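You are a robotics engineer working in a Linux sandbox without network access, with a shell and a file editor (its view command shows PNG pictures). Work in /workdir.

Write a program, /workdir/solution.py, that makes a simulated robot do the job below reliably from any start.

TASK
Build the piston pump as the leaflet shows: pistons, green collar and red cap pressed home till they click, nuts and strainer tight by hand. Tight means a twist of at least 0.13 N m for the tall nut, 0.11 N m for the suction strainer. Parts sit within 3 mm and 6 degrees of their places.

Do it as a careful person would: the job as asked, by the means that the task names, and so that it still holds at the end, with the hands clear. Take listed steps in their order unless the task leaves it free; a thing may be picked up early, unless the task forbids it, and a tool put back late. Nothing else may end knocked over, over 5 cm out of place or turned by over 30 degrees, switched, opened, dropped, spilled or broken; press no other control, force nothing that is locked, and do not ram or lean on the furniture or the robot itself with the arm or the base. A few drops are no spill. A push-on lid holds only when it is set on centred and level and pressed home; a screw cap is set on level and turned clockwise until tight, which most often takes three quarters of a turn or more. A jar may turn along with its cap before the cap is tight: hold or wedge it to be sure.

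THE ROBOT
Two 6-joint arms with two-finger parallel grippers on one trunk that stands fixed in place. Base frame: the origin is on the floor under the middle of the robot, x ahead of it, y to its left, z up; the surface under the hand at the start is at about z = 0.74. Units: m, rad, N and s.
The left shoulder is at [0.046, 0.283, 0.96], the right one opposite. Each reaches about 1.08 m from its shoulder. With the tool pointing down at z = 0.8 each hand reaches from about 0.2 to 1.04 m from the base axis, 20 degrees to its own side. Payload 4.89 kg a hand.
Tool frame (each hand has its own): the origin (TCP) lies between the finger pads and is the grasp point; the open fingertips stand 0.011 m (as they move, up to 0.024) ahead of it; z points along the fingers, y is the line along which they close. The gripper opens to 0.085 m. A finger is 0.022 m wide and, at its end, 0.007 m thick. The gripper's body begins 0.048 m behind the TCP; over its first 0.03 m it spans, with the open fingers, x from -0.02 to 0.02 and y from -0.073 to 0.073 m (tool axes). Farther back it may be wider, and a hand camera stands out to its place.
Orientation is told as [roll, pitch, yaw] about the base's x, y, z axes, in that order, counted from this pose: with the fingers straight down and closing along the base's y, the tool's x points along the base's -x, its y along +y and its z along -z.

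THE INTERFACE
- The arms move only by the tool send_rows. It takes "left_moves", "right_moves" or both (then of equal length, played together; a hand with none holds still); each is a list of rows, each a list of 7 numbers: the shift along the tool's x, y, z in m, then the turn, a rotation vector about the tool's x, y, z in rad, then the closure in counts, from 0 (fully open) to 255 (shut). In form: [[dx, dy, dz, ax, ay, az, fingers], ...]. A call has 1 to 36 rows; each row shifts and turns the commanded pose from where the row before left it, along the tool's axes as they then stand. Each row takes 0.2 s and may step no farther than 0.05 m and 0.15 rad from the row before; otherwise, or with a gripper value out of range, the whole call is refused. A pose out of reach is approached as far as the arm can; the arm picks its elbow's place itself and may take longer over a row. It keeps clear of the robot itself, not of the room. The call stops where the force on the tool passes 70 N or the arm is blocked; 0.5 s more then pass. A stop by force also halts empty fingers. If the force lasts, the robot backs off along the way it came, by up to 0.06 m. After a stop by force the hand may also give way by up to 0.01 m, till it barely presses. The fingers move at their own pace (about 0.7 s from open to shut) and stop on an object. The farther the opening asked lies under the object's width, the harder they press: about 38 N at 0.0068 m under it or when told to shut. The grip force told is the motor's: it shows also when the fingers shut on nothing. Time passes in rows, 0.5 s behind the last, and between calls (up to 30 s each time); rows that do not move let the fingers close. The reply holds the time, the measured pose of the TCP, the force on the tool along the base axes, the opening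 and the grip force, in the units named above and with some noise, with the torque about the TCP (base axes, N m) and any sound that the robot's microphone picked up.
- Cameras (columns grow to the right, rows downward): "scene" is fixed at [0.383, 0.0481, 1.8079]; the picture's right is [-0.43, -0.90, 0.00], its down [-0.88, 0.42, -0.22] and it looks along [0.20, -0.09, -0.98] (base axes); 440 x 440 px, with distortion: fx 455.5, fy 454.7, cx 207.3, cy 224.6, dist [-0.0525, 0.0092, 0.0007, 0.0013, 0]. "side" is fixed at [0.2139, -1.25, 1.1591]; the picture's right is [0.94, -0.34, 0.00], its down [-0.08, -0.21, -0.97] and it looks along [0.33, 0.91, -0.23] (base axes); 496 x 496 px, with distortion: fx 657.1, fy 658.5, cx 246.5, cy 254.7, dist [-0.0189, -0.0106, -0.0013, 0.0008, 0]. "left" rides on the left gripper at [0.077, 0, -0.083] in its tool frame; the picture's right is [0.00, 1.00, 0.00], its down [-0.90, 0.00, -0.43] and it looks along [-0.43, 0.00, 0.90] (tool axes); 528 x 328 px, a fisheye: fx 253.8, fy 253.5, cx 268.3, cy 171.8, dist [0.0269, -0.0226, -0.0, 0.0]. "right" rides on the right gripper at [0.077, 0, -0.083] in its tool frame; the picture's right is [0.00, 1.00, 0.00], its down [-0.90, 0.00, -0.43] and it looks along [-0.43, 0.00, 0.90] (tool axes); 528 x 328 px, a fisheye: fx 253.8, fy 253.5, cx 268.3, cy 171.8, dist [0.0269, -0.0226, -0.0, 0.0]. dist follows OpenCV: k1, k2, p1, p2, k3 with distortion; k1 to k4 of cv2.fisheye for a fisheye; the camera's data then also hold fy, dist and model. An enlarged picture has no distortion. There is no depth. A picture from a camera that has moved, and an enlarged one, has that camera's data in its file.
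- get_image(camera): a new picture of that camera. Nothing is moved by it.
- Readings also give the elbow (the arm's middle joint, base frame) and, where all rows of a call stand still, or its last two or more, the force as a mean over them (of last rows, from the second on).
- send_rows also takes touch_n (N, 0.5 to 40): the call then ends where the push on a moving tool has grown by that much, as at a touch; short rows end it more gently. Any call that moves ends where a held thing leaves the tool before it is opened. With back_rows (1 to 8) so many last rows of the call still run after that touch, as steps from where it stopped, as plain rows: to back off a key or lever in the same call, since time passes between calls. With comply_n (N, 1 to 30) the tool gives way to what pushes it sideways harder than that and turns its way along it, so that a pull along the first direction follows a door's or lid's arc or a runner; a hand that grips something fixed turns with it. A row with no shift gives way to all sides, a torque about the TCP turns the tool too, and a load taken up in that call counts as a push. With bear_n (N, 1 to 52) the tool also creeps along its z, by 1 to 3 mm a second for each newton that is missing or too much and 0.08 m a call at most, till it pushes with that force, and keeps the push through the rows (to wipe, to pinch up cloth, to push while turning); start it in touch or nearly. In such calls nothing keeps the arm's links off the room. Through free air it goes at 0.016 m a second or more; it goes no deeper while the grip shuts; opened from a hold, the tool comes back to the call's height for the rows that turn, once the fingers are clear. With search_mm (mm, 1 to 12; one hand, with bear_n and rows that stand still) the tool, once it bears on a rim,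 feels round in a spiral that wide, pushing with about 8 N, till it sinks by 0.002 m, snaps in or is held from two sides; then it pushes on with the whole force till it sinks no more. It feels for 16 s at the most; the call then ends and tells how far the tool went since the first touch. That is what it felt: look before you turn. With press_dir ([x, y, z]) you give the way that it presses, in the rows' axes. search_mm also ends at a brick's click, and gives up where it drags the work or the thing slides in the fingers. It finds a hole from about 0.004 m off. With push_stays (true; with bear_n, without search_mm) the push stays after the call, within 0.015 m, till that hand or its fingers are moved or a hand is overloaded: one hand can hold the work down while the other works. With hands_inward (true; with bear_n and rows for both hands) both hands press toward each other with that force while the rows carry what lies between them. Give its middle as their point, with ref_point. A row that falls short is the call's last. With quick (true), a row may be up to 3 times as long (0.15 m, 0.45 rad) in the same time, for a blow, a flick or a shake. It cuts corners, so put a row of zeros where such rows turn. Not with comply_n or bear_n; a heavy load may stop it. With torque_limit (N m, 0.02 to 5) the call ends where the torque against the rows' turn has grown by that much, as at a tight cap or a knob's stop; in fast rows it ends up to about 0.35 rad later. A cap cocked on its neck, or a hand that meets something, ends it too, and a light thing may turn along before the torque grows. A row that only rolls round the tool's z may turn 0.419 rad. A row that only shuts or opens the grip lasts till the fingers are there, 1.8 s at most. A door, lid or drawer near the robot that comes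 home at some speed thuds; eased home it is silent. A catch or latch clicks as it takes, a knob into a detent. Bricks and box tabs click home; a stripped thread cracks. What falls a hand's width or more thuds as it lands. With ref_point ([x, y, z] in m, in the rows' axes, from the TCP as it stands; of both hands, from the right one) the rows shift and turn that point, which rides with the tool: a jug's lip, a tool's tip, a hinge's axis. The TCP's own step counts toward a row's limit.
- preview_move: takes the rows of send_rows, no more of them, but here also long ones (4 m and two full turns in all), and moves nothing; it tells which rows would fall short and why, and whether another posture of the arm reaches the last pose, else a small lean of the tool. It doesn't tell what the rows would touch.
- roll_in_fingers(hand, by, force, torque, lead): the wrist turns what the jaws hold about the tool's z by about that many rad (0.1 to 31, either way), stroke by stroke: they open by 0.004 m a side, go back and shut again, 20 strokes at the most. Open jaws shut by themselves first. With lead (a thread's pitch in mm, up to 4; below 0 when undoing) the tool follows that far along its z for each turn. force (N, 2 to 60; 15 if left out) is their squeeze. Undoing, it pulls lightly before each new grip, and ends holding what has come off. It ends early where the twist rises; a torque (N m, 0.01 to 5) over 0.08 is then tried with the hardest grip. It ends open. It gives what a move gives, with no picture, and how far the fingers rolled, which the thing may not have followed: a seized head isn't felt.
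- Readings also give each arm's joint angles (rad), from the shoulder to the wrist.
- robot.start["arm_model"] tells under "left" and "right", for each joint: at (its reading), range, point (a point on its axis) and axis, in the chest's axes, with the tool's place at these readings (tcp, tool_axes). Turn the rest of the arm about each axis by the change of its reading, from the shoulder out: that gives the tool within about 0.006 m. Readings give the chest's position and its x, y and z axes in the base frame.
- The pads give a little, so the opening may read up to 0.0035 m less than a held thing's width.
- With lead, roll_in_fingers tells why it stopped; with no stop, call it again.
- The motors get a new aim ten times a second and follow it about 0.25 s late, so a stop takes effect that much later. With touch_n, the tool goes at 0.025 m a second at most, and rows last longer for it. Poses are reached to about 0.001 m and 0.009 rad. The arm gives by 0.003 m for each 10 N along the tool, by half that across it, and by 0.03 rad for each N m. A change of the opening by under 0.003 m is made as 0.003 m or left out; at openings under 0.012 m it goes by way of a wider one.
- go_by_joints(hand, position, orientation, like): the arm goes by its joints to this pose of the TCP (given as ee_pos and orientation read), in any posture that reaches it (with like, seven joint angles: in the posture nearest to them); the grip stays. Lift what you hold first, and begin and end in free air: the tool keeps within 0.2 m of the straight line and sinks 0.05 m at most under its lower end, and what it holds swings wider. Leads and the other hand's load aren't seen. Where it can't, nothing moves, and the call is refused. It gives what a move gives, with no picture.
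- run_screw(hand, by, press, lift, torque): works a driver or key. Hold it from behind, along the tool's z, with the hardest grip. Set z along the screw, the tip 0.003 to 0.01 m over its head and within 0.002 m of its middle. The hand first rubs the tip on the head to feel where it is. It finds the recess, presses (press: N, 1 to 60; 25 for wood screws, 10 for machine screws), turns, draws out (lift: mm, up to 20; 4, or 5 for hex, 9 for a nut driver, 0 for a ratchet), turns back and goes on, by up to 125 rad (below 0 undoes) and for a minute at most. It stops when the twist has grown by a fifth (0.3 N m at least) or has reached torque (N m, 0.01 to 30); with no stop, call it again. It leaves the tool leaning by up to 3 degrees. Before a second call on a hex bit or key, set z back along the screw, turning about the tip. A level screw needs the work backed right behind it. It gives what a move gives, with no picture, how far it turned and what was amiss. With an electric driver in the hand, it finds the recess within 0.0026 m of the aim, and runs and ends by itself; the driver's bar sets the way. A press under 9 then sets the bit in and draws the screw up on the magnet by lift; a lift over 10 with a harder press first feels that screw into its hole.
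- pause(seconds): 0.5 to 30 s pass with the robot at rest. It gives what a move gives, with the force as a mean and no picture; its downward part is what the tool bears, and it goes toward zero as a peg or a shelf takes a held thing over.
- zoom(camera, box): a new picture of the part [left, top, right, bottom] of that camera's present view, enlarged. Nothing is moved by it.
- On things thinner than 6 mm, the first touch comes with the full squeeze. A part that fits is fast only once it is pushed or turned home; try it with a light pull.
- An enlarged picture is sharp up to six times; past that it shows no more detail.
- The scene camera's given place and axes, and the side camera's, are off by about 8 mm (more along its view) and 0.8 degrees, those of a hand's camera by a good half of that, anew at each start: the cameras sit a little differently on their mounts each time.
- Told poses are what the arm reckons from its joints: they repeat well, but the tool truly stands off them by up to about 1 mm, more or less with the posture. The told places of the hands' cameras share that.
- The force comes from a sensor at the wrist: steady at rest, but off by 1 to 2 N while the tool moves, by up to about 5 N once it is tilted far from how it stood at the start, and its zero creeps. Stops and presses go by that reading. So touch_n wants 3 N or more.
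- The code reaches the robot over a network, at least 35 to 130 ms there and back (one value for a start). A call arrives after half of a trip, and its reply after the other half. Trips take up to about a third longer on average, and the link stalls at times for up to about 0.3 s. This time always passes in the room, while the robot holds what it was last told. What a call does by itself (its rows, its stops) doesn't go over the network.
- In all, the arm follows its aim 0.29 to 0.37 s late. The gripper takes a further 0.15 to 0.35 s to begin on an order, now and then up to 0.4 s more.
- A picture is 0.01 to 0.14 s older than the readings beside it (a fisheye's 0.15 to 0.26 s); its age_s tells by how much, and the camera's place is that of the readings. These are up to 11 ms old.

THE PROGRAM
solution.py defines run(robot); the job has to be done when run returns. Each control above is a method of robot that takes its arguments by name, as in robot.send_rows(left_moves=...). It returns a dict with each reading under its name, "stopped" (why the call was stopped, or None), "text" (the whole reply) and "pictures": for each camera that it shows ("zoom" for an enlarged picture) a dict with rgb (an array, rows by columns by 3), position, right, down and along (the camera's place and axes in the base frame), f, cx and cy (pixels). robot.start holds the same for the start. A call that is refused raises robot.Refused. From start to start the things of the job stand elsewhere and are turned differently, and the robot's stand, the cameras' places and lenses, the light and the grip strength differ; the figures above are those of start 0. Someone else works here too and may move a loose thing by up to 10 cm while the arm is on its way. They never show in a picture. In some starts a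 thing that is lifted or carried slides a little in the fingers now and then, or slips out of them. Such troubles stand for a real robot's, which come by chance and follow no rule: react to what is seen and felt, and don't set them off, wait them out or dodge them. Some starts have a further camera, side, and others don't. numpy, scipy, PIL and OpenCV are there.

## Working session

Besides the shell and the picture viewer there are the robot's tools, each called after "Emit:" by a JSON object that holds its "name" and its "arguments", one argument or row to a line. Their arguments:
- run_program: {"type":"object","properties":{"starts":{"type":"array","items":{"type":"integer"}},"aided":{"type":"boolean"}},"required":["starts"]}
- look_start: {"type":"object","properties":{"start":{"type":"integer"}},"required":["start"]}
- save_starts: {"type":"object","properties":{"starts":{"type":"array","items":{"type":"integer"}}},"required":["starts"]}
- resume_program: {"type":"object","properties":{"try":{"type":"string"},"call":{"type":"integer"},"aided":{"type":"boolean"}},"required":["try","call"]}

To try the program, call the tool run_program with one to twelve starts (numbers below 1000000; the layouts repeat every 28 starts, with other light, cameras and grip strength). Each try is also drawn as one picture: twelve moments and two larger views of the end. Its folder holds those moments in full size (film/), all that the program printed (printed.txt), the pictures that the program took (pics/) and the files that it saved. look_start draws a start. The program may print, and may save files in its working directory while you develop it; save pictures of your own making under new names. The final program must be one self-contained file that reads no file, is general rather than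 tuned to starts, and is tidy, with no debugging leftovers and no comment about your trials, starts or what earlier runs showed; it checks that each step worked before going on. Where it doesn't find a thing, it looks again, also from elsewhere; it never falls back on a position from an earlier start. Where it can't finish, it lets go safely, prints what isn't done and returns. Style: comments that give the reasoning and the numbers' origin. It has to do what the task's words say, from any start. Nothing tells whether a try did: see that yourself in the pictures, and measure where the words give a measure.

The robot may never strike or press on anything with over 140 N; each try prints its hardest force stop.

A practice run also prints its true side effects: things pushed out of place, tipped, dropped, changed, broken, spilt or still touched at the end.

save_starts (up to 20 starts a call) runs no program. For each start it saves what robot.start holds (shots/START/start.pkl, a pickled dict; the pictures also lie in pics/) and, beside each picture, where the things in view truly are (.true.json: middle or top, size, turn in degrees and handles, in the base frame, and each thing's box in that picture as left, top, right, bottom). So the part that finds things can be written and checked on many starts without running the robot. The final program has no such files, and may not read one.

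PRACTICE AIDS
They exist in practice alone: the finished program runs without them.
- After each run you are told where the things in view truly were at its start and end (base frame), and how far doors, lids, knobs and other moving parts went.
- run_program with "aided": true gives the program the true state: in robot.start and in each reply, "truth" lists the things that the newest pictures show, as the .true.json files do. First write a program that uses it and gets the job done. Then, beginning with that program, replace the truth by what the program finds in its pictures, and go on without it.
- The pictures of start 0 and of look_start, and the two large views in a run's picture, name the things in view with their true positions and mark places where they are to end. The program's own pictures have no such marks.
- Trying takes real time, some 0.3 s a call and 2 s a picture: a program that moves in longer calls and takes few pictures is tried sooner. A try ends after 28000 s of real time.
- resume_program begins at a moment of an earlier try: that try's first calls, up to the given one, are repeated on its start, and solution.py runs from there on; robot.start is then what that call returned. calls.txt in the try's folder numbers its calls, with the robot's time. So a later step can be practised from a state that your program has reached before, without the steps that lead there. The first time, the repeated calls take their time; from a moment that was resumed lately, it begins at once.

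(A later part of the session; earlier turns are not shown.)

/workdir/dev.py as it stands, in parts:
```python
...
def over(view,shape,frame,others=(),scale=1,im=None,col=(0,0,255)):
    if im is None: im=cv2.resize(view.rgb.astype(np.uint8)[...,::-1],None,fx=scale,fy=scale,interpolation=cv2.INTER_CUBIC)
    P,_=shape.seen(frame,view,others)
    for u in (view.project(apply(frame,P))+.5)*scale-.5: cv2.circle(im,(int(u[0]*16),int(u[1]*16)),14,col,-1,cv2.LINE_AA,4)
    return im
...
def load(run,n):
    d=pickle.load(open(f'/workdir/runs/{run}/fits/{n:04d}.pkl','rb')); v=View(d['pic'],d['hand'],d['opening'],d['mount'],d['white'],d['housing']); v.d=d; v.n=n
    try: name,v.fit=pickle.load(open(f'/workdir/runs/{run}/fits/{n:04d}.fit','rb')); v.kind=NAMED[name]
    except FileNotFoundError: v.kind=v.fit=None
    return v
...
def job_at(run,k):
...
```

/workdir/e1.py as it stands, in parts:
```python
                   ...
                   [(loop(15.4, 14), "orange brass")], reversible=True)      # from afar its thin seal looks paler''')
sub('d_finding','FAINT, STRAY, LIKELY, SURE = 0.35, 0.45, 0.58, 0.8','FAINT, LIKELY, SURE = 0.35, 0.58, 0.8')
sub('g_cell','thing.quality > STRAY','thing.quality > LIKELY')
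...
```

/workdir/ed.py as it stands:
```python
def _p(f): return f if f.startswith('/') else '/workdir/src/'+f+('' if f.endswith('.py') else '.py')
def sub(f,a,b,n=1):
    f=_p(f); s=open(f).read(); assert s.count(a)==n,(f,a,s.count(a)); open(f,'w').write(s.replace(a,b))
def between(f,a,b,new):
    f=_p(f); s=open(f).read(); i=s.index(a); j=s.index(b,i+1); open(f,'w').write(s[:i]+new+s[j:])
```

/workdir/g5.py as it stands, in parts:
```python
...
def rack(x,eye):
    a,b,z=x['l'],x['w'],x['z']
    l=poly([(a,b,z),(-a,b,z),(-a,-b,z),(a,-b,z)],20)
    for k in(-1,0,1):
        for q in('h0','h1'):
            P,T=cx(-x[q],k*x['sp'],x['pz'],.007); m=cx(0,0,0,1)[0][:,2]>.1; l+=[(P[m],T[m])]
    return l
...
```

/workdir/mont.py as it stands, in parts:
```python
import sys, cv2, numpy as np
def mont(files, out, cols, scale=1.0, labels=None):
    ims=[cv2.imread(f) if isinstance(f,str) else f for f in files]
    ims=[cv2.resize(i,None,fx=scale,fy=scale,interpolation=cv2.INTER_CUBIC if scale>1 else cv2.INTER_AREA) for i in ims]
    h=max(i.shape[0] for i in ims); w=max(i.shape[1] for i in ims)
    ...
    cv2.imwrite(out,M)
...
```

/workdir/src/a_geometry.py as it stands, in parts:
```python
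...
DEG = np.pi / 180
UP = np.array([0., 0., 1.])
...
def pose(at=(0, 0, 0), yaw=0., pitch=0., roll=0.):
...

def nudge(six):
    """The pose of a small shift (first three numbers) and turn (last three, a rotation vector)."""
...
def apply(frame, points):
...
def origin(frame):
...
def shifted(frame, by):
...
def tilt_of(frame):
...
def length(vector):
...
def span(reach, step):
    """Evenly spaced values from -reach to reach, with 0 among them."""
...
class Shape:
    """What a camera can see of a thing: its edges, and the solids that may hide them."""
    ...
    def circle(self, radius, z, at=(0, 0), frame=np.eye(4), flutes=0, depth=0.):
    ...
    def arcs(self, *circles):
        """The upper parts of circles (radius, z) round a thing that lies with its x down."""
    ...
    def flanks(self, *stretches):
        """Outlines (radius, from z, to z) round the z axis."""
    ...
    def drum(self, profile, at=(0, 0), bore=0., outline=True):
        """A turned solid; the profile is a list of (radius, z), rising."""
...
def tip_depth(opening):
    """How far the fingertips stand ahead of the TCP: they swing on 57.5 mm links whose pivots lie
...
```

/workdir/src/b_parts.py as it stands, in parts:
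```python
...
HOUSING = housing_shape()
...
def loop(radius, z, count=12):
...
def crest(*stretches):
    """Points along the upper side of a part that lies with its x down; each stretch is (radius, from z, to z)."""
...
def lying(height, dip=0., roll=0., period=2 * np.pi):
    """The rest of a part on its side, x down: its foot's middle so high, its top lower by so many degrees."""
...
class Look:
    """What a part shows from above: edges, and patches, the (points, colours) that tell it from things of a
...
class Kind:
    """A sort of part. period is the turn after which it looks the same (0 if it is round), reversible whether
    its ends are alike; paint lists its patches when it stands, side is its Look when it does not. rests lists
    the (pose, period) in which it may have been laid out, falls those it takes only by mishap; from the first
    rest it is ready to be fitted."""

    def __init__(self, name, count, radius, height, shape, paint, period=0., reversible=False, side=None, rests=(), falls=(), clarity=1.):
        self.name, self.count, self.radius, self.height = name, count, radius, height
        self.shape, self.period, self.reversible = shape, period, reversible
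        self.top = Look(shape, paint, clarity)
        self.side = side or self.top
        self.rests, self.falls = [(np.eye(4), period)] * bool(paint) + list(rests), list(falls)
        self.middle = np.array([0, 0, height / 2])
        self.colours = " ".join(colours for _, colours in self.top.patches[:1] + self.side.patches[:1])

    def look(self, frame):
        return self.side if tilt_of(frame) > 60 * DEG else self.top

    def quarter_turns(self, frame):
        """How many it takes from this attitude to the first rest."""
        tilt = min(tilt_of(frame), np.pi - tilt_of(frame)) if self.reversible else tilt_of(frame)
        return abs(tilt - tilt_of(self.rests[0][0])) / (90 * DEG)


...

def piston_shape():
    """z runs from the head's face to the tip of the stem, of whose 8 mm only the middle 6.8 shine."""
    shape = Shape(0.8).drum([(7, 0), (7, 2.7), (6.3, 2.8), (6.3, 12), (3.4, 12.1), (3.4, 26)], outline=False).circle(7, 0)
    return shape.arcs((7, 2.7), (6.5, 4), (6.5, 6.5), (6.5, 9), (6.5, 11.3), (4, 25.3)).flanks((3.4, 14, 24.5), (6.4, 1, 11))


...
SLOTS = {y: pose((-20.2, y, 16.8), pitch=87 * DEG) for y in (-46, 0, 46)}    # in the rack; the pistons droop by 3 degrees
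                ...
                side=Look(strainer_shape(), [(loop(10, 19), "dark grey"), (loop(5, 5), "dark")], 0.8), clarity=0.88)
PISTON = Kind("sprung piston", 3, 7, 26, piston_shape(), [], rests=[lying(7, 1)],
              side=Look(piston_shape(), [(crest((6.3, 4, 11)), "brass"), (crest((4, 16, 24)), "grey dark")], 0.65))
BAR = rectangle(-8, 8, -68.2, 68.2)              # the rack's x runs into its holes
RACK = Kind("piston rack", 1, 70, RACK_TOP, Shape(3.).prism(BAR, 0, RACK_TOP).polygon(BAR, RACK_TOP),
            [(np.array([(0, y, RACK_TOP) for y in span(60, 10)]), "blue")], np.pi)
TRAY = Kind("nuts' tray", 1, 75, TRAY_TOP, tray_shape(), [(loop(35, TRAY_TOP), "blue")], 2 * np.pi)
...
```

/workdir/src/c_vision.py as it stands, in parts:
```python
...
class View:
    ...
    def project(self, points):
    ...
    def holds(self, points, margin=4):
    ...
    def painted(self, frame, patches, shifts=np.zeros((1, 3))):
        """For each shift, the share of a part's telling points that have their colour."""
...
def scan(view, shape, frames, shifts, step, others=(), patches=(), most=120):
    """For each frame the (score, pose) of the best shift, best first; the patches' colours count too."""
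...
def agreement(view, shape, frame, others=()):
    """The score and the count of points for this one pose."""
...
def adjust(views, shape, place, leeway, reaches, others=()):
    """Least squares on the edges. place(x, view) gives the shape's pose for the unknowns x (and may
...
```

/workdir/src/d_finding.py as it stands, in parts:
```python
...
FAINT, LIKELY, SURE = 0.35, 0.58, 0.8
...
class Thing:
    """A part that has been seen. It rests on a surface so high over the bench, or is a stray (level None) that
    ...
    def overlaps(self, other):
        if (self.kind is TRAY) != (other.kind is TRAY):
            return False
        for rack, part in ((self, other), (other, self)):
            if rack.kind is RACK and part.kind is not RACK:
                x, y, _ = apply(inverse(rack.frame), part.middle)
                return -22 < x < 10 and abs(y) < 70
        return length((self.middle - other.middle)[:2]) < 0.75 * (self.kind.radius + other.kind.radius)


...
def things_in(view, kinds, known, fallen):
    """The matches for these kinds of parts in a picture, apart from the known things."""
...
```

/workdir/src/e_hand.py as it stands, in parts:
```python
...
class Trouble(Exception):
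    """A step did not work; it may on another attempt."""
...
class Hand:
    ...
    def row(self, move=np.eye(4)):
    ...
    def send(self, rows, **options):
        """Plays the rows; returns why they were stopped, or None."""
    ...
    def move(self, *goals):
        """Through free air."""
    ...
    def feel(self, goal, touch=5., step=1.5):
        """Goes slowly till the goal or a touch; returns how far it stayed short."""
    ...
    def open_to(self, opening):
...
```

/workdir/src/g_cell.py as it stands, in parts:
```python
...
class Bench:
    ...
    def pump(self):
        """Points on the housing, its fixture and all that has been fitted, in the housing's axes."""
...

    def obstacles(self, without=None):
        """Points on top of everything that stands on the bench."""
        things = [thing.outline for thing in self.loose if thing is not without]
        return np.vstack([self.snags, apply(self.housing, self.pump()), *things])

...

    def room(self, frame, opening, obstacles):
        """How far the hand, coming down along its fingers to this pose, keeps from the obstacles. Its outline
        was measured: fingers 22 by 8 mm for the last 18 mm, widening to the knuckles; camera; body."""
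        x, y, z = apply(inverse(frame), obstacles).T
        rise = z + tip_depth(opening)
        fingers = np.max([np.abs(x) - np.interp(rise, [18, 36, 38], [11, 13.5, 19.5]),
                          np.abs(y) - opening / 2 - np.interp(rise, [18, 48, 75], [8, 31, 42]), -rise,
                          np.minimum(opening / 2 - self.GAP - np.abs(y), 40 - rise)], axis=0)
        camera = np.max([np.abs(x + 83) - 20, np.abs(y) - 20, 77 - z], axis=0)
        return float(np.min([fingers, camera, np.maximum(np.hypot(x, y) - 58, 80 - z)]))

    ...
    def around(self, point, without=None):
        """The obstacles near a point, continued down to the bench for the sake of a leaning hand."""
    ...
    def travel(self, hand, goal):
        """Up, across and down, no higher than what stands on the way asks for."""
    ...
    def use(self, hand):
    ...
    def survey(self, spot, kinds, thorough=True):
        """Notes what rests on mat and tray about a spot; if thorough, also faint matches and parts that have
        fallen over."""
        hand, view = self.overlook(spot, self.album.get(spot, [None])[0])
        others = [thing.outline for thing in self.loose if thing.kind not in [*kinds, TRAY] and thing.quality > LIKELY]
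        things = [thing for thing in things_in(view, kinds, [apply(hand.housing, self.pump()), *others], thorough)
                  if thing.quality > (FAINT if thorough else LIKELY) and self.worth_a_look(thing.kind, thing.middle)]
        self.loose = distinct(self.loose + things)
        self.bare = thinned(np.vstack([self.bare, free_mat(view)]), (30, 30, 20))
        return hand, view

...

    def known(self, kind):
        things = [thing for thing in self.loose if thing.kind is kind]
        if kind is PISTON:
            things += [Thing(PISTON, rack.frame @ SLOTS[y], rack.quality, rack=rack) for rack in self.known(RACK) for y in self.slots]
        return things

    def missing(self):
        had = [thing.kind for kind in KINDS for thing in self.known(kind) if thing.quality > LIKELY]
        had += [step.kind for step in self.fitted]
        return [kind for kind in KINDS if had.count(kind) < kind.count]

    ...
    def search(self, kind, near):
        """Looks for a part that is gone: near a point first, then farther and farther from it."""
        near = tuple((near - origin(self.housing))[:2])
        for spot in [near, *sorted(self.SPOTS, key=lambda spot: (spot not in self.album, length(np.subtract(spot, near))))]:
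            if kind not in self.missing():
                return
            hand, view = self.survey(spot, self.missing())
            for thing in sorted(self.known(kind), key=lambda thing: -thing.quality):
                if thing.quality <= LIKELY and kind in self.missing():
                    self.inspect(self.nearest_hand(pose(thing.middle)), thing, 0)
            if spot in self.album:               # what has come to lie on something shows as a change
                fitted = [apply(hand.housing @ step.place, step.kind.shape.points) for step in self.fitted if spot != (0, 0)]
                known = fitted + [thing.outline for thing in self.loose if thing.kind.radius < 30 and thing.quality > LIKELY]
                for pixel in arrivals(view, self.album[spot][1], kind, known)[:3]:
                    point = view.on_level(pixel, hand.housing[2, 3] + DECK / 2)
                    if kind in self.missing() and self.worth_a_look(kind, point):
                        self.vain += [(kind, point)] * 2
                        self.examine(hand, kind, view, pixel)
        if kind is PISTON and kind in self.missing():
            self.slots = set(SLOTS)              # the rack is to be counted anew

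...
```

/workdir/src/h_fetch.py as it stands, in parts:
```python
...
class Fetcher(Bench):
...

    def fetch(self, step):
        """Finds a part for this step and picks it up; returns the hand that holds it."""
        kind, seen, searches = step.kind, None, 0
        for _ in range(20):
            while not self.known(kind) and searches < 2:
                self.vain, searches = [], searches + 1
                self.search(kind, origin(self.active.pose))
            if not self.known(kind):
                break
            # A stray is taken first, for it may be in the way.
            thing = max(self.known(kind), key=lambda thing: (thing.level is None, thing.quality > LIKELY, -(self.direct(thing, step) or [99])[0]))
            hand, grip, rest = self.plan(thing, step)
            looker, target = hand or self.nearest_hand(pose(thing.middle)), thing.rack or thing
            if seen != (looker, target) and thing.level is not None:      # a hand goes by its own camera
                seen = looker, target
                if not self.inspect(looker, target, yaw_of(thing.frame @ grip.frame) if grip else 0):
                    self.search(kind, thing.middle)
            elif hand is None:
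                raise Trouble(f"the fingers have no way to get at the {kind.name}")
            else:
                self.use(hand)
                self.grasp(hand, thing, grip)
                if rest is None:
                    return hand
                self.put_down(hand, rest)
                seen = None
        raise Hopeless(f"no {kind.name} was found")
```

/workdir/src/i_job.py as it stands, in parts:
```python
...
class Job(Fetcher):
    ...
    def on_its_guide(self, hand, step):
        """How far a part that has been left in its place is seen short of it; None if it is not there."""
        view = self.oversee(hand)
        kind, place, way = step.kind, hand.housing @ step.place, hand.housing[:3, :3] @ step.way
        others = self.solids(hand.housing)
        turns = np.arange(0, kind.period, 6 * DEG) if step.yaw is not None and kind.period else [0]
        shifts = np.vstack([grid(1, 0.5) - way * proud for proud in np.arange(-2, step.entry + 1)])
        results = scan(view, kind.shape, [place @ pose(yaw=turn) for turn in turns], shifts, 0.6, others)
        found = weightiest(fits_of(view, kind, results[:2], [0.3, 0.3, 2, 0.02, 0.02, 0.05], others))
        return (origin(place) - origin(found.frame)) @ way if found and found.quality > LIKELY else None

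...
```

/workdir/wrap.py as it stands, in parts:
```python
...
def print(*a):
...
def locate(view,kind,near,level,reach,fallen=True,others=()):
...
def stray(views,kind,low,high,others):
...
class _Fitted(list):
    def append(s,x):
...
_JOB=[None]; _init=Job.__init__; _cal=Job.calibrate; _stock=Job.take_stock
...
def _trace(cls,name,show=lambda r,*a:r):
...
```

View /workdir/v/t43.png

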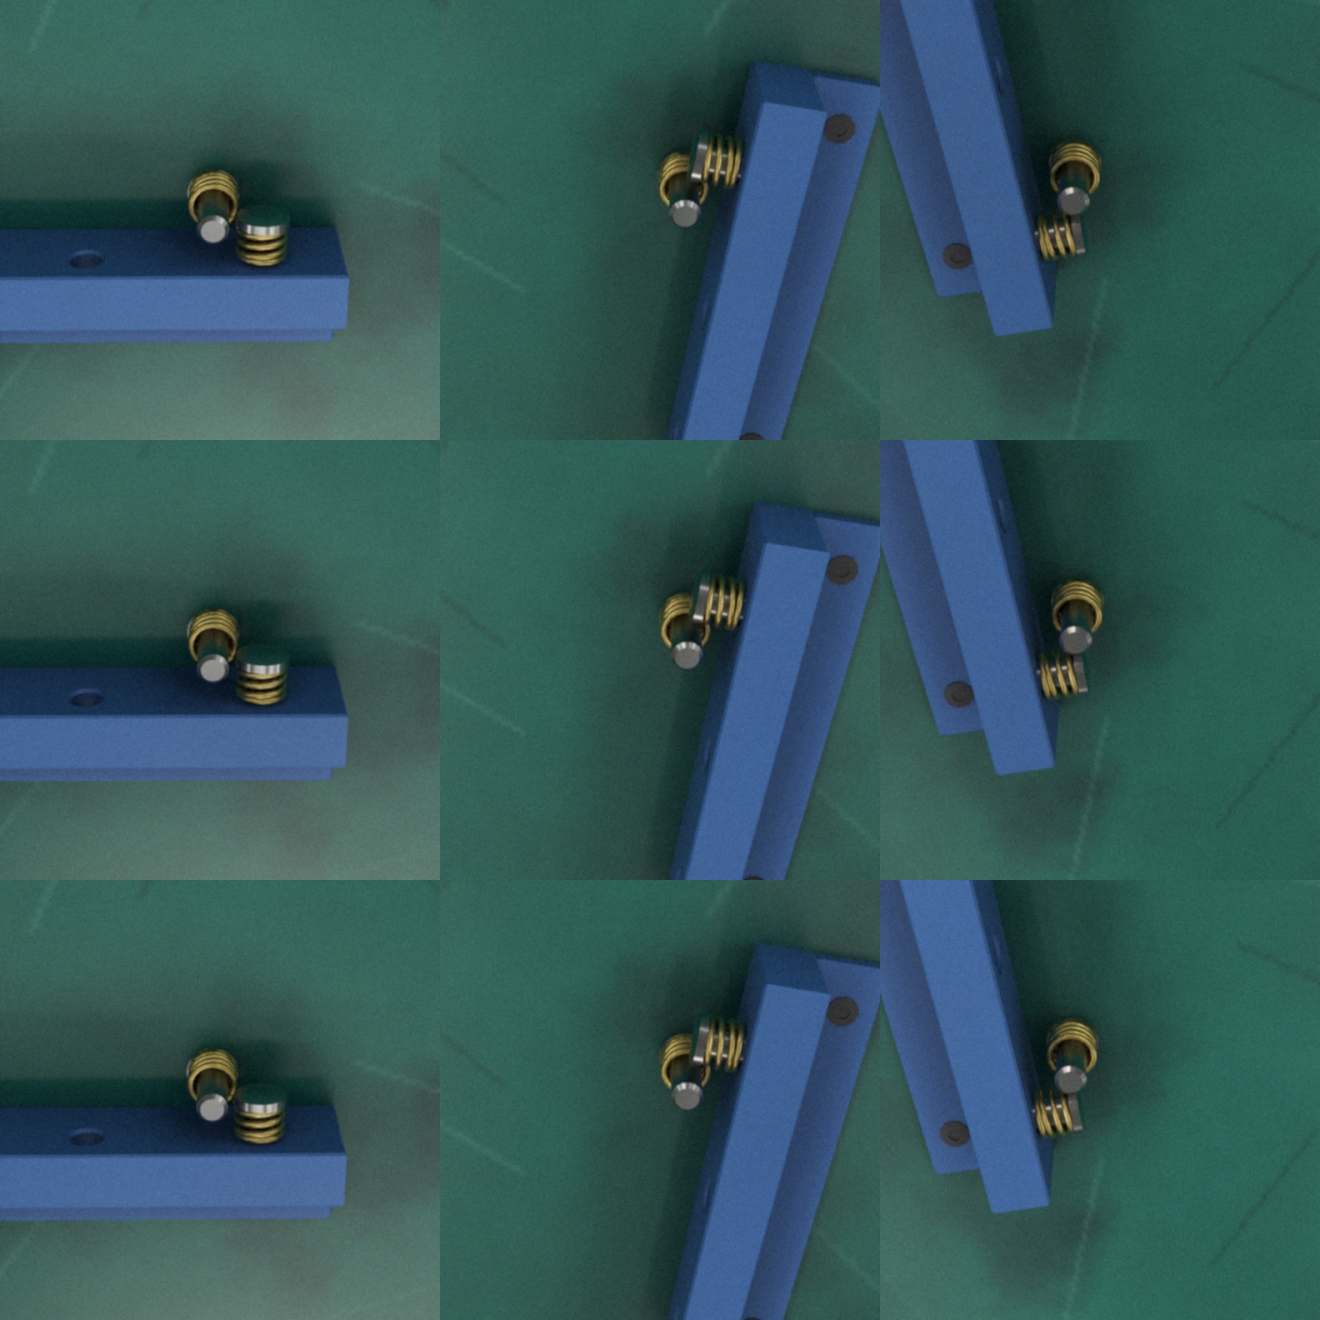

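```bash
cd /workdir && sed -n 60,211p src/a_geometry.py; grep -h "left the tool" runs/0[23]*/log.txt | grep -v "^PRINT" | sed -E 's/F\[.*\|\|//' | cut -c1-170 | head -30
```

```text
    return np.arccos(np.clip(frame[2, 2], -1, 1))


def wrap(angle, period=2 * np.pi):
    return (angle + period / 2) % period - period / 2


def polar(radius, angle, z=0.):
    return np.array([radius * np.cos(angle), radius * np.sin(angle), z])


def length(vector):
    return float(np.linalg.norm(vector))


def span(reach, step):
    """Evenly spaced values from -reach to reach, with 0 among them."""
    count = int(round(reach / step))
    return np.arange(-count, count + 1) * step


def grid(reach, step, axes=((1, 0, 0), (0, 1, 0))):
    """Shifts that fill a disc in the plane of two axes."""
    a, b = (v.ravel() for v in np.meshgrid(span(reach, step), span(reach, step)))
    return (np.c_[a, b] @ np.asarray(axes, float))[np.hypot(a, b) <= reach + step / 2]


# --------------------------------------------------------------------------------------- shapes

class Shape:
    """What a camera can see of a thing: its edges, and the solids that may hide them."""
    SKIN = 0.3                                   # solids are this much thinner than their edges
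    RAY = np.geomspace(0.7, 130, 30)             # where a line of sight is tested for solids

    def __init__(self, spacing=2.):
        self.spacing = spacing
        self.points, self.tangents = np.zeros((0, 3)), np.zeros((0, 3))
        self.walls, self.solids = [], []

    def _add(self, points, tangents):
        self.points = np.vstack([self.points, points])
        self.tangents = np.vstack([self.tangents, tangents])
        return self

    def _segment(self, a, b):
        a, b = np.asarray(a, float), np.asarray(b, float)
        count = max(2, int(length(b - a) / self.spacing))
        share = (np.arange(count)[:, None] + 0.5) / count
        return a + (b - a) * share, np.tile((b - a) / length(b - a), (count, 1))

    def line(self, a, b):
        return self._add(*self._segment(a, b))

    def circle(self, radius, z, at=(0, 0), frame=np.eye(4), flutes=0, depth=0.):
        a = np.linspace(0, 2 * np.pi, max(14, int(2 * np.pi * radius / self.spacing)), endpoint=False)
        points, ahead = (np.c_[at[0] + r * np.cos(b), at[1] + r * np.sin(b), np.full(len(a), z)]
                         for b in (a, a + 1e-4) for r in [radius * (1 - depth * np.sin(flutes * b / 2) ** 2)])
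        tangents = (ahead - points) / np.linalg.norm(ahead - points, axis=1)[:, None]
        return self._add(apply(frame, points), tangents @ frame[:3, :3].T)

    def arcs(self, *circles):
        """The upper parts of circles (radius, z) round a thing that lies with its x down."""
        for radius, z in circles:
            angles = np.pi + span(0.8, self.spacing / radius)
            self._add([polar(radius, angle, z) for angle in angles], [polar(1, angle + np.pi / 2) for angle in angles])
        return self

    def flanks(self, *stretches):
        """Outlines (radius, from z, to z) round the z axis."""
        self.walls += [(np.zeros(2), *stretch) for stretch in stretches]
        return self

    def polygon(self, corners, z, rounding=0.):
        """The sides of a polygon, without their ends where the corners are rounded."""
        corners = np.c_[corners, np.full(len(corners), z)]
        for a, b in zip(corners, np.roll(corners, -1, axis=0)):
            trim = (b - a) / length(b - a) * rounding
            self.line(a + trim, b - trim)
        return self

    def drum(self, profile, at=(0, 0), bore=0., outline=True):
        """A turned solid; the profile is a list of (radius, z), rising."""
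        radii, heights = np.array(profile, float).T

        def inside(p):
            r = np.hypot(p[..., 0] - at[0], p[..., 1] - at[1])
            return ((p[..., 2] > heights[0] + self.SKIN) & (p[..., 2] < heights[-1] - self.SKIN)
                    & (r < np.interp(p[..., 2], heights, radii) - self.SKIN) & (r >= bore + self.SKIN * (bore > 0)))
        self.solids.append(inside)
        if outline:
            self.walls += [(np.array(at, float), r0, z0 + 0.5, z1 - 0.5)
                           for (r0, z0), (r1, z1) in zip(profile, profile[1:]) if r0 == r1 and z1 - z0 > 3]
        return self

    def prism(self, corners, z0, z1):
        """A convex upright solid; the corners run anticlockwise."""
        corners = np.asarray(corners, float)
        sides = np.roll(corners, -1, axis=0) - corners
        normals = np.c_[sides[:, 1], -sides[:, 0]] / np.linalg.norm(sides, axis=1)[:, None]
        limits = (normals * corners).sum(axis=1) - self.SKIN
        self.solids.append(lambda p: (p[..., 2] > z0 + self.SKIN) & (p[..., 2] < z1 - self.SKIN)
                           & (p[..., :2] @ normals.T < limits).all(axis=-1))
        return self

    def contains(self, points):
        return sum([inside(points) for inside in self.solids], np.zeros(points.shape[:-1])) > 0

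    def seen(self, frame, view, others=()):
        """The edges that the view can show when the thing stands at frame: points and tangents in the
        thing's own axes. others lists the (shape, pose) of things that may be in the way."""
        eye = apply(inverse(frame), view.eye)
        parts = [(self.points, self.tangents)]
        for at, radius, z0, z1 in self.walls:
            dx, dy = eye[:2] - at
            if np.hypot(dx, dy) > 2 * radius:
                half = np.arccos(radius / np.hypot(dx, dy))
                for angle in np.arctan2(dy, dx) + np.array([-half, half]):
                    parts.append(self._segment(polar(radius, angle, z0) + [*at, 0], polar(radius, angle, z1) + [*at, 0]))
        points, tangents = (np.vstack(column) for column in zip(*parts))
        sight = (eye - points) / np.linalg.norm(eye - points, axis=1)[:, None]
        rays = points[:, None] + sight[:, None] * self.RAY[:, None]
        hidden = self.contains(rays).any(axis=1) | (np.abs((sight * tangents).sum(axis=1)) > 0.97)
        for shape, where in [*others, *view.fingers]:
            hidden |= shape.contains(apply(inverse(where) @ frame, rays)).any(axis=1)
        shown = ~hidden & view.holds(apply(frame, points))
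        return points[shown], tangents[shown]


def rectangle(x0, x1, y0, y1):
    return [(x0, y0), (x1, y0), (x1, y1), (x0, y1)]


def hexagon(across_flats, at=(0, 0)):
    return [polar(across_flats / np.sqrt(3), k * 60 * DEG)[:2] + at for k in range(6)]


def tip_depth(opening):
    """How far the fingertips stand ahead of the TCP: they swing on 57.5 mm links whose pivots lie
    5.7 mm outside the pads of the shut gripper; 11 mm when open, 24.5 mm at the most."""
    return np.sqrt(57.5 ** 2 - (opening / 2 - 5.7) ** 2) - 33.0


def finger_shape(opening):
    """The fingers in the hand's axes (x ahead, z up): pads, their backs, and the links above them."""
    shape, tip = Shape(), -tip_depth(opening)
    for side in (-1, 1):
        for half_width, inner, outer, z0, z1 in ((11.8, -0.4, 8.5, tip - 0.8, tip + 40), (9, 0, 15, tip + 8, tip + 45),
                                                 (21, -1.5, 45, tip + 36, 90)):
            y0, y1 = sorted([side * (opening / 2 + inner), side * (opening / 2 + outer)])
            shape.prism(rectangle(-half_width, half_width, y0, y1), z0, z1)
    return shape

166  right=11 c=255 | t304 at[ 11.8 258.2 145.2  -3.1  10.1  -0.1] err[-13.3 -17.8  38.4]  stopped in row 7 (right hand): the held thing left the tool; the commanded pose
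96  left=12 c=255 | t181 at[ 35.3 168.9 147.1   4.6  -0.1   0.2] err[-21.7 168.9  53.3]  stopped in row 5 (left hand): the held thing left the tool; the commanded pose is
144  right=34 c=255 | t266 at[  3.1 169.7 146.4  56.8  -0.1   0.1] err[ 28.  213.9  53. ]  heard: thud / stopped in row 17 (right hand): the held thing left the tool; the
263  right=36 c=255 | t478 at[-185.5  -34.7  177.7 -173.8    0.2    0. ] err[-185.6  -34.7   60.5]  stopped in row 4 (right hand): the held thing left the tool; the comma
842  right=34 c=255 | t1741 at[112.8   2.5 163.8  77.7   0.    0. ] err[-42.2  -1.4  98.9]  stopped in row 18 (right hand): the held thing left the tool; the commanded po
100  left=18 c=255 | t192 at[ -9.7 217.4 142.4   0.2  -0.1   0.2] err[ -9.6 217.5  73.5]  heard: thud / stopped in row 9 (left hand): the held thing left the tool; the co
115  left=17 c=255 | t213 at[ -5.7 106.9 143.4   0.2   0.2   0.1] err[ -5.2 106.9  74.6]  heard: thud / stopped in row 10 (left hand): the held thing left the tool; the c
421  left=29 c=255 | t721 at[ 60.9 188.  143.6  -0.4 -17.1   0.1] err[ 60.2 185.8  52.4]  stopped in row 5 (left hand): the held thing left the tool; the commanded pose i
488  right=11 c=255 | t841 at[-139.8    3.1  143.4   23.5    0.1   -0. ] err[-139.8    4.8   23.3]  heard: thud / stopped in row 6 (right hand): the held thing left the t
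443  right=23 c=255 | t665 at[  29.  -511.7  157.5   67.8    0.1   -0. ] err[  32.4 -466.5   24.7]  stopped in row 5 (right hand): the held thing left the tool; the comma
304  right=19 c=255 | t545 at[-28.6 400.2 143.7  44.5   0.    0.2] err[-28.8 402.2  23. ]  stopped in row 5 (right hand): the held thing left the tool; the commanded pose
342  left=18 c=255 | t622 at[ -2.8  98.4 144.5  -0.3  -0.2   0.4] err[ -2.3 100.4  24.9]  heard: thud / stopped in row 13 (left hand): the held thing left the tool; the c
409  right=1 c=201 | t736 at[-0.8 -0.7 92.9  0.3 -0.3  0.1] err[-0.8 -0.7 -1.2]  stopped in row 1 (right hand): the held thing left the tool; the commanded pose is now th
478  left=1 c=201 | t885 at[ -0.4  -0.1  91.2 -89.7   0.   -0. ] err[-0.4 -0.1 -1.2]  stopped in row 1 (left hand): the held thing left the tool; the commanded pose is no
215  right=29 c=255 | t364 at[ 60.8 230.4 142.8   2.  -17.    0.1] err[ 60.3 231.4  51.4]  heard: thud / stopped in row 6 (right hand): the held thing left the tool; the 
77  right=14 c=255 | t145 at[-78.1 111.6 140.9  11.3   0.    0.3] err[-78.2 111.5  71.2]  stopped in row 7 (right hand): the held thing left the tool; the commanded pose 
216  right=29 c=255 | t356 at[ 61.3 234.8 139.9   0.1 -16.9  -0. ] err[ 60.8 236.6  48.5]  stopped in row 4 (right hand): the held thing left the tool; the commanded pose
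```

```bash
cd /workdir && cat > t44.py <<'EOF'
from dev import *
run='036_start35'
def std():
    s=Shape(0.8).drum([(7, 0), (7, 2.7), (6.3, 2.8), (6.3, 12), (4, 12.1), (4, 25.3),(3.3,26)],outline=False)
    return s.circle(3.3,26).circle(4,25.3).circle(6.4,11.5).circle(4.9,12).flanks((3.9,14,24.5),(6.5,3,11))
S=std(); ims=[]
vs=[load(run,n) for n in (227,230,233)]; H=vs[0].housing
f0=pose(origin(H)+(87.4,268.5,0))
x,share=adjust(vs,S,lambda x,_:f0@nudge(x),[2,2,2,.01,.01,0],(7,5,4,3,2,2)); f=f0@nudge(x); print(x,share)
for v in vs:
    print(agreement(v,S,f),agreement(v,PISTON.shape,f))
    c=v.project(apply(f,(0,0,13))).astype(int); im=over(v,S,f,scale=4); ims.append(im[4*(c[1]-65):4*(c[1]+65),4*(c[0]-55):4*(c[0]+55)])
cv2.imwrite('v/t44.png',np.hstack(ims))
EOF
python3 t44.py
```

```text
[ 0.05 -0.3  -0.37  0.    0.   -0.  ] 0.5830039525691699
(0.6768611669540405, 168) (0.5668874979019165, 155)
(0.539005696773529, 169) (0.49105027318000793, 150)
(0.5935622453689575, 169) (0.4830256998538971, 150)
```

View /workdir/v/t44.png

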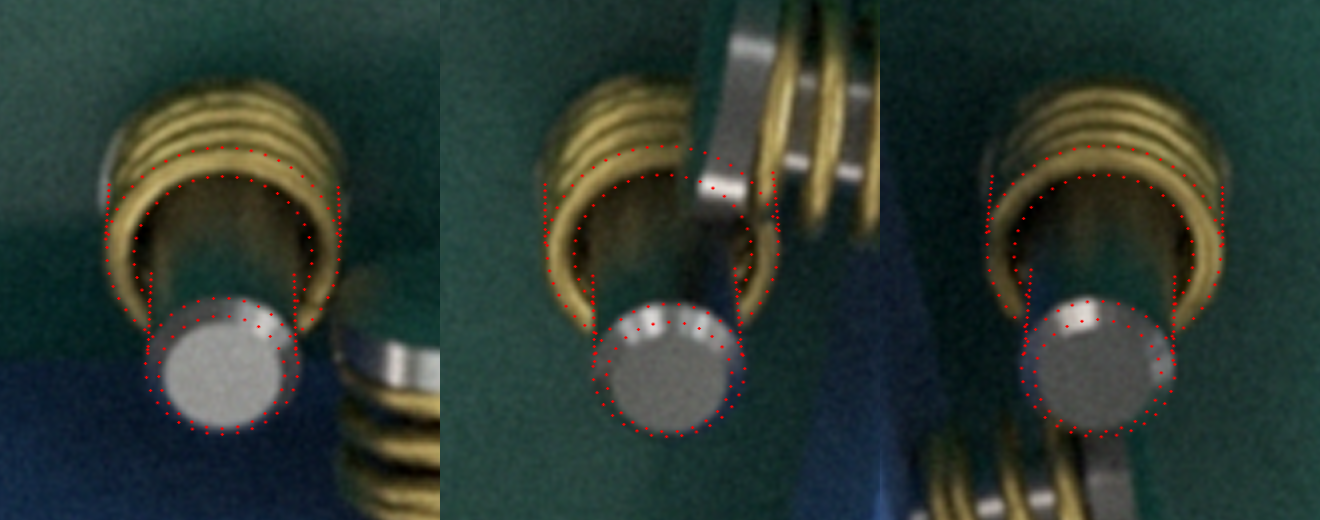

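```bash
cd /workdir && cat > e2.py <<'EOF'
from ed import *
sub('b_parts','''def piston_shape():
    """z runs from the head's face to the tip of the stem, of whose 8 mm only the middle 6.8 shine."""
    shape = Shape(0.8).drum([(7, 0), (7, 2.7), (6.3, 2.8), (6.3, 12), (3.4, 12.1), (3.4, 26)], outline=False).circle(7, 0)
    return shape.arcs((7, 2.7), (6.5, 4), (6.5, 6.5), (6.5, 9), (6.5, 11.3), (4, 25.3)).flanks((3.4, 14, 24.5), (6.4, 1, 11))
''','''def piston_body():
    """z runs from the head's face to the tip of the stem, of whose 8 mm only the middle 6.8 shine."""
    return Shape(0.8).drum([(7, 0), (7, 2.7), (6.3, 2.8), (6.3, 12), (3.4, 12.1), (3.4, 26)], outline=False).circle(7, 0)


def piston_shape():
    shape = piston_body().circle(3.15, 26).circle(4, 25.2).circle(5, 12)
    return shape.circle(6.4, 11.5).circle(6.5, 8.8).circle(6.5, 6.2)             # the spring's coils


def piston_side():
    shape = piston_body().arcs((7, 2.7), (6.5, 4), (6.5, 6.5), (6.5, 9), (6.5, 11.3), (4, 25.3)).flanks((3.4, 14, 24.5), (6.4, 1, 11))
    return Look(shape, [(crest((6.3, 4, 11)), "brass"), (crest((4, 16, 24)), "grey dark")], 0.65)
''')
sub('b_parts','''PISTON = Kind("sprung piston", 3, 7, 26, piston_shape(), [], rests=[lying(7, 1)],
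              side=Look(piston_shape(), [(crest((6.3, 4, 11)), "brass"), (crest((4, 16, 24)), "grey dark")], 0.65))
''','''PISTON = Kind("sprung piston", 3, 7, 26, piston_shape(), [(loop(5.7, 11), "brass"), (loop(1.5, 26), "grey dark")], side=piston_side(),
              stands=False, rests=[lying(7, 1)], falls=[(np.eye(4), 0.)], clarity=0.7)
''')
sub('b_parts','''side=None, rests=(), falls=(), clarity=1.):''','''side=None,
                 stands=True, rests=(), falls=(), clarity=1.):''')
sub('b_parts','[(np.eye(4), period)] * bool(paint) + list(rests)','[(np.eye(4), period)] * stands + list(rests)')
sub('b_parts','''rests lists
    the (pose, period) in which it may have been laid out, falls those it takes only by mishap; from the first
    rest it is ready to be fitted."""''','''rests lists
    the (pose, period) in which it may have been laid out, standing first if it does, and falls those it takes
    only by mishap; from the first rest it is ready to be fitted."""''')
sub('i_job','results = scan(view, kind.shape, [place @','results = scan(view, kind.look(place).shape, [place @')
sub('d_finding','''                return -22 < x < 10 and abs(y) < 70
''','''                return -22 + 12 * (part.kind is PISTON) < x < 10 and abs(y) < 70      # its pistons pass for other parts
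''')
between('g_cell','    def obstacles(self','    def room(self','''    def things(self, without=None):
        """The loose things and the pistons in the rack, but for one thing and what that holds."""
        loose = [thing for thing in self.loose if thing is not without]
        return loose + [Thing(PISTON, rack.frame @ SLOTS[y], rack.quality, rack=rack) for rack in loose if rack.kind is RACK for y in self.slots]

    def known(self, kind):
        return [thing for thing in self.things() if thing.kind is kind]

    def obstacles(self, without=None):
        """Points on top of everything that stands on the bench."""
        return np.vstack([self.snags, apply(self.housing, self.pump()), *[thing.outline for thing in self.things(without)]])

    def solids(self, housing, without=None):
        """The (shape, pose) of the pump's parts and of the loose ones."""
        return [(HOUSING, housing), *[(step.kind.shape, housing @ step.place) for step in self.fitted],
                *[(thing.kind.shape, thing.frame) for thing in self.things(without) if thing.quality > LIKELY]]

''')
between('g_cell','''    def known(self, kind):
        things =''','    def missing(self)','')
sub('g_cell','np.maximum(np.hypot(x, y) - 58, 80 - z)]))','np.maximum(np.hypot(x, y) - 58, 80 - z)], initial=99))')
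sub('g_cell','others = [thing.outline for thing in self.loose if thing.kind not in [*kinds, TRAY] and thing.quality > LIKELY]',
 'others = [thing.outline for thing in self.things() if (thing.rack or thing.kind not in [*kinds, TRAY]) and thing.quality > LIKELY]')
sub('g_cell','known = fitted + [thing.outline for thing in self.loose if','known = fitted + [thing.outline for thing in self.things() if')
sub('h_fetch','''    def fetch(self, step):''','''    def drag(self, thing):
        """Draws a part that leaves the fingers no room out into the open, the shut fingertips lightly on its top."""
        self.snags = np.zeros((0, 3))
        points, obstacles = thing.outline, self.around(thing.middle, without=thing)
        top = points[points[:, 2] > points[:, 2].max() - 1].mean(axis=0) + UP * tip_depth(0)
        walls, mat = cKDTree(obstacles[obstacles[:, 2] > points[:, 2].min() + 2, :2]), cKDTree(self.bare[:, :2])

        def openness(way):
            gaps = [walls.query((points + way * share)[:, :2])[0].min() for share in (0.2, 0.5, 1, 1.5)]
            return np.minimum(gaps, 25).sum() - mat.query((thing.middle + way)[:2])[0] / 5
        way = max(loop(25, 0, 24), key=openness)
        starts = [pose(top + way * share, yaw) for share in (0, 0.15, 0.3) for yaw in span(90 * DEG, 15 * DEG)]
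        strain, hand, start = min([(self.strain(hand, start, 0, obstacles) + self.strain(hand, shifted(start, way), 0, obstacles), hand, start)
                                   for hand in self.hands for start in starts], key=lambda choice: choice[0])
        if strain == np.inf:
            raise Trouble(f"the fingers have no way to get at the {thing.kind.name}")
        self.use(hand)
        hand.open_to(0)
        self.travel(hand, shifted(start, UP * 6))
        self.loose.remove(thing)
        hand.feel(shifted(start, -UP * 4), touch=3, step=0.8)
        hand.feel(shifted(hand.aim, way), touch=15, step=2)
        hand.move(shifted(hand.aim, UP * 30))
        self.search(thing.kind, thing.middle + way)

    def fetch(self, step):''')
sub('h_fetch','''                raise Trouble(f"the fingers have no way to get at the {kind.name}")
            else:''','''                movable = [other for other in self.loose if other.kind not in (RACK, TRAY)]
                self.drag(min(movable, key=lambda other: length(other.middle - thing.middle)))      # itself, if it is loose
            else:''')
EOF
python3 e2.py && cat > t45.py <<'EOF'
from dev import *
import os
run='036_start35'
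j,steps=job_at(run,5); j.slots={46}; step=steps[5]
r=j.known(RACK)[0]; r.frame=load(run,209).fit
for f in sorted(glob.glob(f'runs/{run}/fits/*.pkl')):
    n=int(f[-8:-4])
    if not 216<n<240 and not 360<n<380: continue
    v=load(run,n); H=v.housing; p=origin(H)+(87.4,268.3,0)
    if not v.holds(p[None]).all(): continue
    others=[t.outline for t in j.things() if (t.rack or t.kind not in (PISTON,TRAY)) and t.quality>LIKELY]
    t=locate(v,PISTON,p,0,8)
    print(n,round(v.scale,2),'paint',v.painted(pose(p),PISTON.top.patches[:1]),v.painted(pose(p),PISTON.top.patches[1:]),'locate',t and (round(t.quality,2),np.round(t.middle-origin(H))),
      [(round(t.quality,2),np.round(t.middle-origin(H))) for t in things_in(v,[PISTON],[apply(H,j.pump()),*others],True)] if v.scale>.5 else '')
for ns in ((227,230,233),(371,374,377)):
    vs=[load(run,n) for n in ns]; _,_,low,high,_=pickle.load(open(f'runs/{run}/fits/{ns[0]:04d}.stray','rb'))
    t=stray(vs,PISTON,low,high,j.solids(vs[0].housing)); print(t.quality,t.middle-origin(vs[0].housing),tilt_of(t.frame)/DEG)
EOF
python3 t45.py
```

```text
221 0.78 paint [0.65] [1.] locate (np.float64(0.93), array([ 87., 268.,  13.])) [(np.float64(0.98), array([ 87., 268.,  13.]))]
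224 0.75 paint [0.66] [1.] locate (np.float64(0.9), array([ 86., 268.,  13.])) [(np.float64(0.88), array([ 87., 268.,  13.]))]
227 0.23 paint [0.75] [1.] locate (np.float64(0.94), array([ 87., 268.,  13.])) 
230 0.24 paint [0.67] [1.] locate (np.float64(0.71), array([ 87., 268.,  13.])) 
233 0.24 paint [0.73] [1.] locate (np.float64(0.78), array([ 87., 268.,  13.])) 
238 0.76 paint [0.67] [0.35] locate (np.float64(0.77), array([ 87., 266.,  13.])) []
365 0.77 paint [0.67] [1.] locate (np.float64(0.91), array([ 87., 268.,  13.])) [(np.float64(0.93), array([ 87., 268.,  13.]))]
368 0.75 paint [0.67] [1.] locate (np.float64(0.91), array([ 86., 268.,  13.])) [(np.float64(0.93), array([ 87., 268.,  13.]))]
371 0.23 paint [0.75] [1.] locate (np.float64(0.91), array([ 87., 268.,  13.])) 
374 0.23 paint [0.69] [1.] locate (np.float64(0.7), array([ 87., 268.,  13.])) 
377 0.23 paint [0.7] [1.] locate (np.float64(0.83), array([ 87., 268.,  13.])) 
0.8568819839597056 [ 87.55 268.34  12.77] 0.8928078266458623
0.821388069508035 [ 87.46 267.9   12.53] 0.19886582781594278
```

```bash
cd /workdir && python3 - <<'EOF'
from ed import *
sub('h_fetch','''                movable = [other for other in self.loose if other.kind not in (RACK, TRAY)]
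                self.drag(min(movable, key=lambda other: length(other.middle - thing.middle)))      # itself, if it is loose
''','''                self.drag(thing)
''')
sub('h_fetch','        if strain == np.inf:\n','        if strain == np.inf or thing.rack:\n')
EOF
cat build.py; sed -n 62,135p wrap.py | cut -c1-220; python3 t23.py 035_start51 2>&1 | tail -8 | cut -c1-200
```

```text
#!/usr/bin/env python3
"""build.py final | build.py STOP [run_dir checkpoint] [+extra.py]"""
import sys,glob,pickle,base64,zlib
src=''.join(open(f).read() for f in sorted(glob.glob('/workdir/src/[a-z]_*.py')))
args=[a for a in sys.argv[1:] if not a.startswith('+')]; extra=''.join(open(a[1:]).read() for a in sys.argv[1:] if a.startswith('+'))
if args[0]!='final':
    state=None
    if len(args)>1:
        raw=open(f'/workdir/runs/{args[1]}/state{int(args[2]):02d}.pkl','rb').read()
        state=base64.b64encode(zlib.compress(raw)).decode()
        print('resume',args[1],'call',pickle.loads(raw)['n'])
    stub=pickle.load(open('/workdir/shots/0/start.pkl','rb')); stub['pictures']={k:{**v,'rgb':v['rgb']*0} for k,v in stub['pictures'].items() if k in('left','right')}
    src+=f'\nSTUB={base64.b64encode(zlib.compress(pickle.dumps(stub))).decode() if state else None!r}\n'
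    src+=f'\nSTOP={int(args[0])}\nSTATE={state!r}\n'+open('/workdir/wrap.py').read()+extra
compile(src,'solution.py','exec'); open('/workdir/solution.py','w').write(src)
    return t
_arr=arrivals
def arrivals(view,before,kind,known):
    r=_arr(view,before,kind,known); log(f'   arrivals@{view.n} vs {before.n}',[np.round(p) for p in r]); return r
_STEPS=leaflet(); leaflet=lambda:_STEPS
class _P(pickle.Pickler):
    def persistent_id(s,o):
        if isinstance(o,Kind): return ('kind',o.name)
        if isinstance(o,Step): return ('step',_STEPS.index(o))
        if isinstance(o,Hand): return ('hand',_JOB[0].hands.index(o))
        if isinstance(o,View): return ('view',dict(rgb=o.rgb.astype(np.uint8),f=o.f,cx=o.centre[0],cy=o.centre[1],position=origin(o.told)/1e3,right=o.told[:3,0],down=o.told[:3,1],along=o.told[:3,2]),o.hand_pose,85.,inver
        if isinstance(o,(Thing,Grip,Thread)): return (type(o).__name__,o.__dict__)
class _U(pickle.Unpickler):
    def persistent_load(s,p):
        if p[0]=='kind': return NAMED[p[1]]
        if p[0]=='step': return _STEPS[p[1]]
        if p[0]=='view': v=View(*p[1:7]); v.n=p[7]; return v
        if p[0]=='hand': return _JOB[0].hands[p[1]]
        o=object.__new__(globals()[p[0]]); o.__dict__.update(p[1]); return o
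def _save(j):
    st=dict(hands=[{k:v for k,v in h.__dict__.items() if k!='robot'} for h in j.hands],fitted=len(j.fitted),
            rest={k:v for k,v in j.__dict__.items() if k not in('hands','fitted','mishaps')})
    b=io.BytesIO(); _P(b).dump(st)
    pickle.dump(dict(n=_N[0],blob=b.getvalue()),open(f'state{len(j.fitted):02d}.pkl','wb')); log(f'==== checkpoint {len(j.fitted)} call {_N[0]} real {time.time()-_T0:.0f}s')
class _Stop(BaseException): pass
class _Fitted(list):
    def append(s,x):
        list.append(s,x); _save(_JOB[0])
        if len(s)>=STOP: raise _Stop()
_JOB=[None]; _init=Job.__init__; _cal=Job.calibrate; _stock=Job.take_stock
def _i(j,robot):
    _init(j,robot); robot.job=j; _JOB[0]=j; j.fitted=_Fitted()
    if STATE:
        st=pickle.loads(zlib.decompress(base64.b64decode(STATE))); _N[0]=st["n"]; st=_U(io.BytesIO(st['blob'])).load(); log('==== checkpoint',st['fitted'],'resumed')
        j.fitted=_Fitted(leaflet()[:st['fitted']]); j.__dict__.update(st['rest'])
        if isinstance(j.slots,list): j.slots={int(round(s[1,3])) for s in j.slots}
        for h,d in zip(j.hands,st["hands"]): h.__dict__.update(d)
def _c(j):
    if not STATE:
        _cal(j)
        for h in j.hands: log('cal',h.side,six(h.mount_error),six(h.housing),h.white)
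def _s(j):
    if not STATE:
        _stock(j); log('stock',[(t.kind.name,round(t.quality,2),np.round(t.middle-origin(j.housing)),round(tilt_of(t.frame)/DEG)) for t in j.loose],'leaflet',None if j.leaflet is None else six(inverse(j.housing)@j.leafle
        if STOP==0: raise _Stop()
Job.__init__=_i; Job.calibrate=_c; Job.take_stock=_s
_run=run
def run(robot):
    try: _run(_Proxy(robot))
    except _Stop: pass
    except Exception: log(traceback.format_exc()); _print(traceback.format_exc()[-500:])
    _print('fitted',len(_JOB[0].fitted),'calls',_N[0],'real',round(time.time()-_T0))
_over=Bench.oversee
def _o(j,hand):
    h0=hand.housing; v=_over(j,hand); log('   housing moved',six(inverse(h0)@hand.housing)[[0,1,3]] if hand.housing is not h0 else 'NOT FOUND'); return v
Bench.oversee=_o

def _trace(cls,name,show=lambda r,*a:r):
    f=getattr(cls,name)
    def g(j,*a,**k):
        r=f(j,*a,**k); log(f'   <{name}>',show(r,*a)); return r
    setattr(cls,name,g)
_trace(Job,'tamp',lambda r,h,s,*a:(s.kind.name,round(r,1),h.sounds)); _trace(Job,'insert',lambda r,h,s:(s.kind.name,round(r,1)))
_trace(Job,'tighten',lambda r,s:(round(r,2),round(_JOB[0].screwed[s].turned,2))); _trace(Job,'start_thread'); _trace(Job,'on_its_guide')
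_trace(Job,'measure',lambda r,h:six(inverse(h.load.frame))); _trace(Job,'grasp',lambda r,h,t,g:(t.kind.name,six(inverse(h.load.frame))))
_trace(Job,'plan',lambda r,t,s:(t.kind.name,r[0] and r[0].side,r[1] and six(t.frame@r[1].frame)[3:],None if r[2] is None else six(inverse(_JOB[0].housing)@r[2])))
_trace(Job,'survey',lambda r,sp,k,*a:(np.round(sp),[(t.kind.name,round(t.quality,2),np.round(t.middle-origin(_JOB[0].housing)),round(tilt_of(t.frame)/DEG)) for t in _JOB[0].loose if t.kind in k] if len(k)<5 else ''))

_slid=slid
def slid(view,kind,held):
    r=_slid(view,kind,held); H=view.hand_pose
    k=scan(view,kind.shape,[H@held],grid(1.2,.6)@H[:3,:3].T,.7)
    log(f'   held@{view.n} {kind.name} kept {k[0][0] if k else -1:.2f}','' if r is None else f'SLID {six(r)} from {six(held)} score {agreement(view,kind.shape,H@r)[0]:.2f}')
    im=view.rgb.astype(np.uint8)[...,::-1].copy()
8
!! ('035_start51', 333) sprung piston q0.27 w-0.9 tilt 91 d3.5 dtilt -0 0.3s
!! ('035_start51', 497) sprung piston q0.21 w-0.9 tilt 91 d5.1 dtilt 0 0.3s
!! ('035_start51', 639) sprung piston q0.25 w-0.8 tilt 91 d0.0 dtilt -0 0.3s
   ('035_start51', 97) pump element q0.83 w6.7 tilt 0 d0.0 dtilt 0 rival w2.2 q0.55 tilt 180 2.2s
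   ('035_start51', 125) pump element q0.83 w7.5 tilt 0 d0.0 dtilt 0 rival w2.5 q0.51 tilt 180 2.3s
   ('035_start51', 153) pump element q0.81 w6.9 tilt 0 d0.0 dtilt 0 rival w1.7 q0.51 tilt 180 2.2s
```

```bash
cd /workdir && cat > x_mid.py <<'EOF'

_fit=Job.fit; _once=[]
def _f(j,step):
    if not _once:
        _once.append(1); h=j.active; h.closure=255; h.load=None; h.send([h.row()]); h.aim=h.pose; h.arrivals=0; h.clear=None; MID(j)
        raise Trouble('resumed')
    return _fit(j,step)
Job.fit=_f
_trace(Job,'drag',lambda r,t:(t.kind.name,np.round(t.middle-origin(_JOB[0].housing))))
EOF
cat > x_p.py <<'EOF'

def MID(j): j.slots={46}
EOF
./build.py 7 036_start35 5 +x_mid.py +x_p.py
```

```text
resume 036_start35 call 199
```

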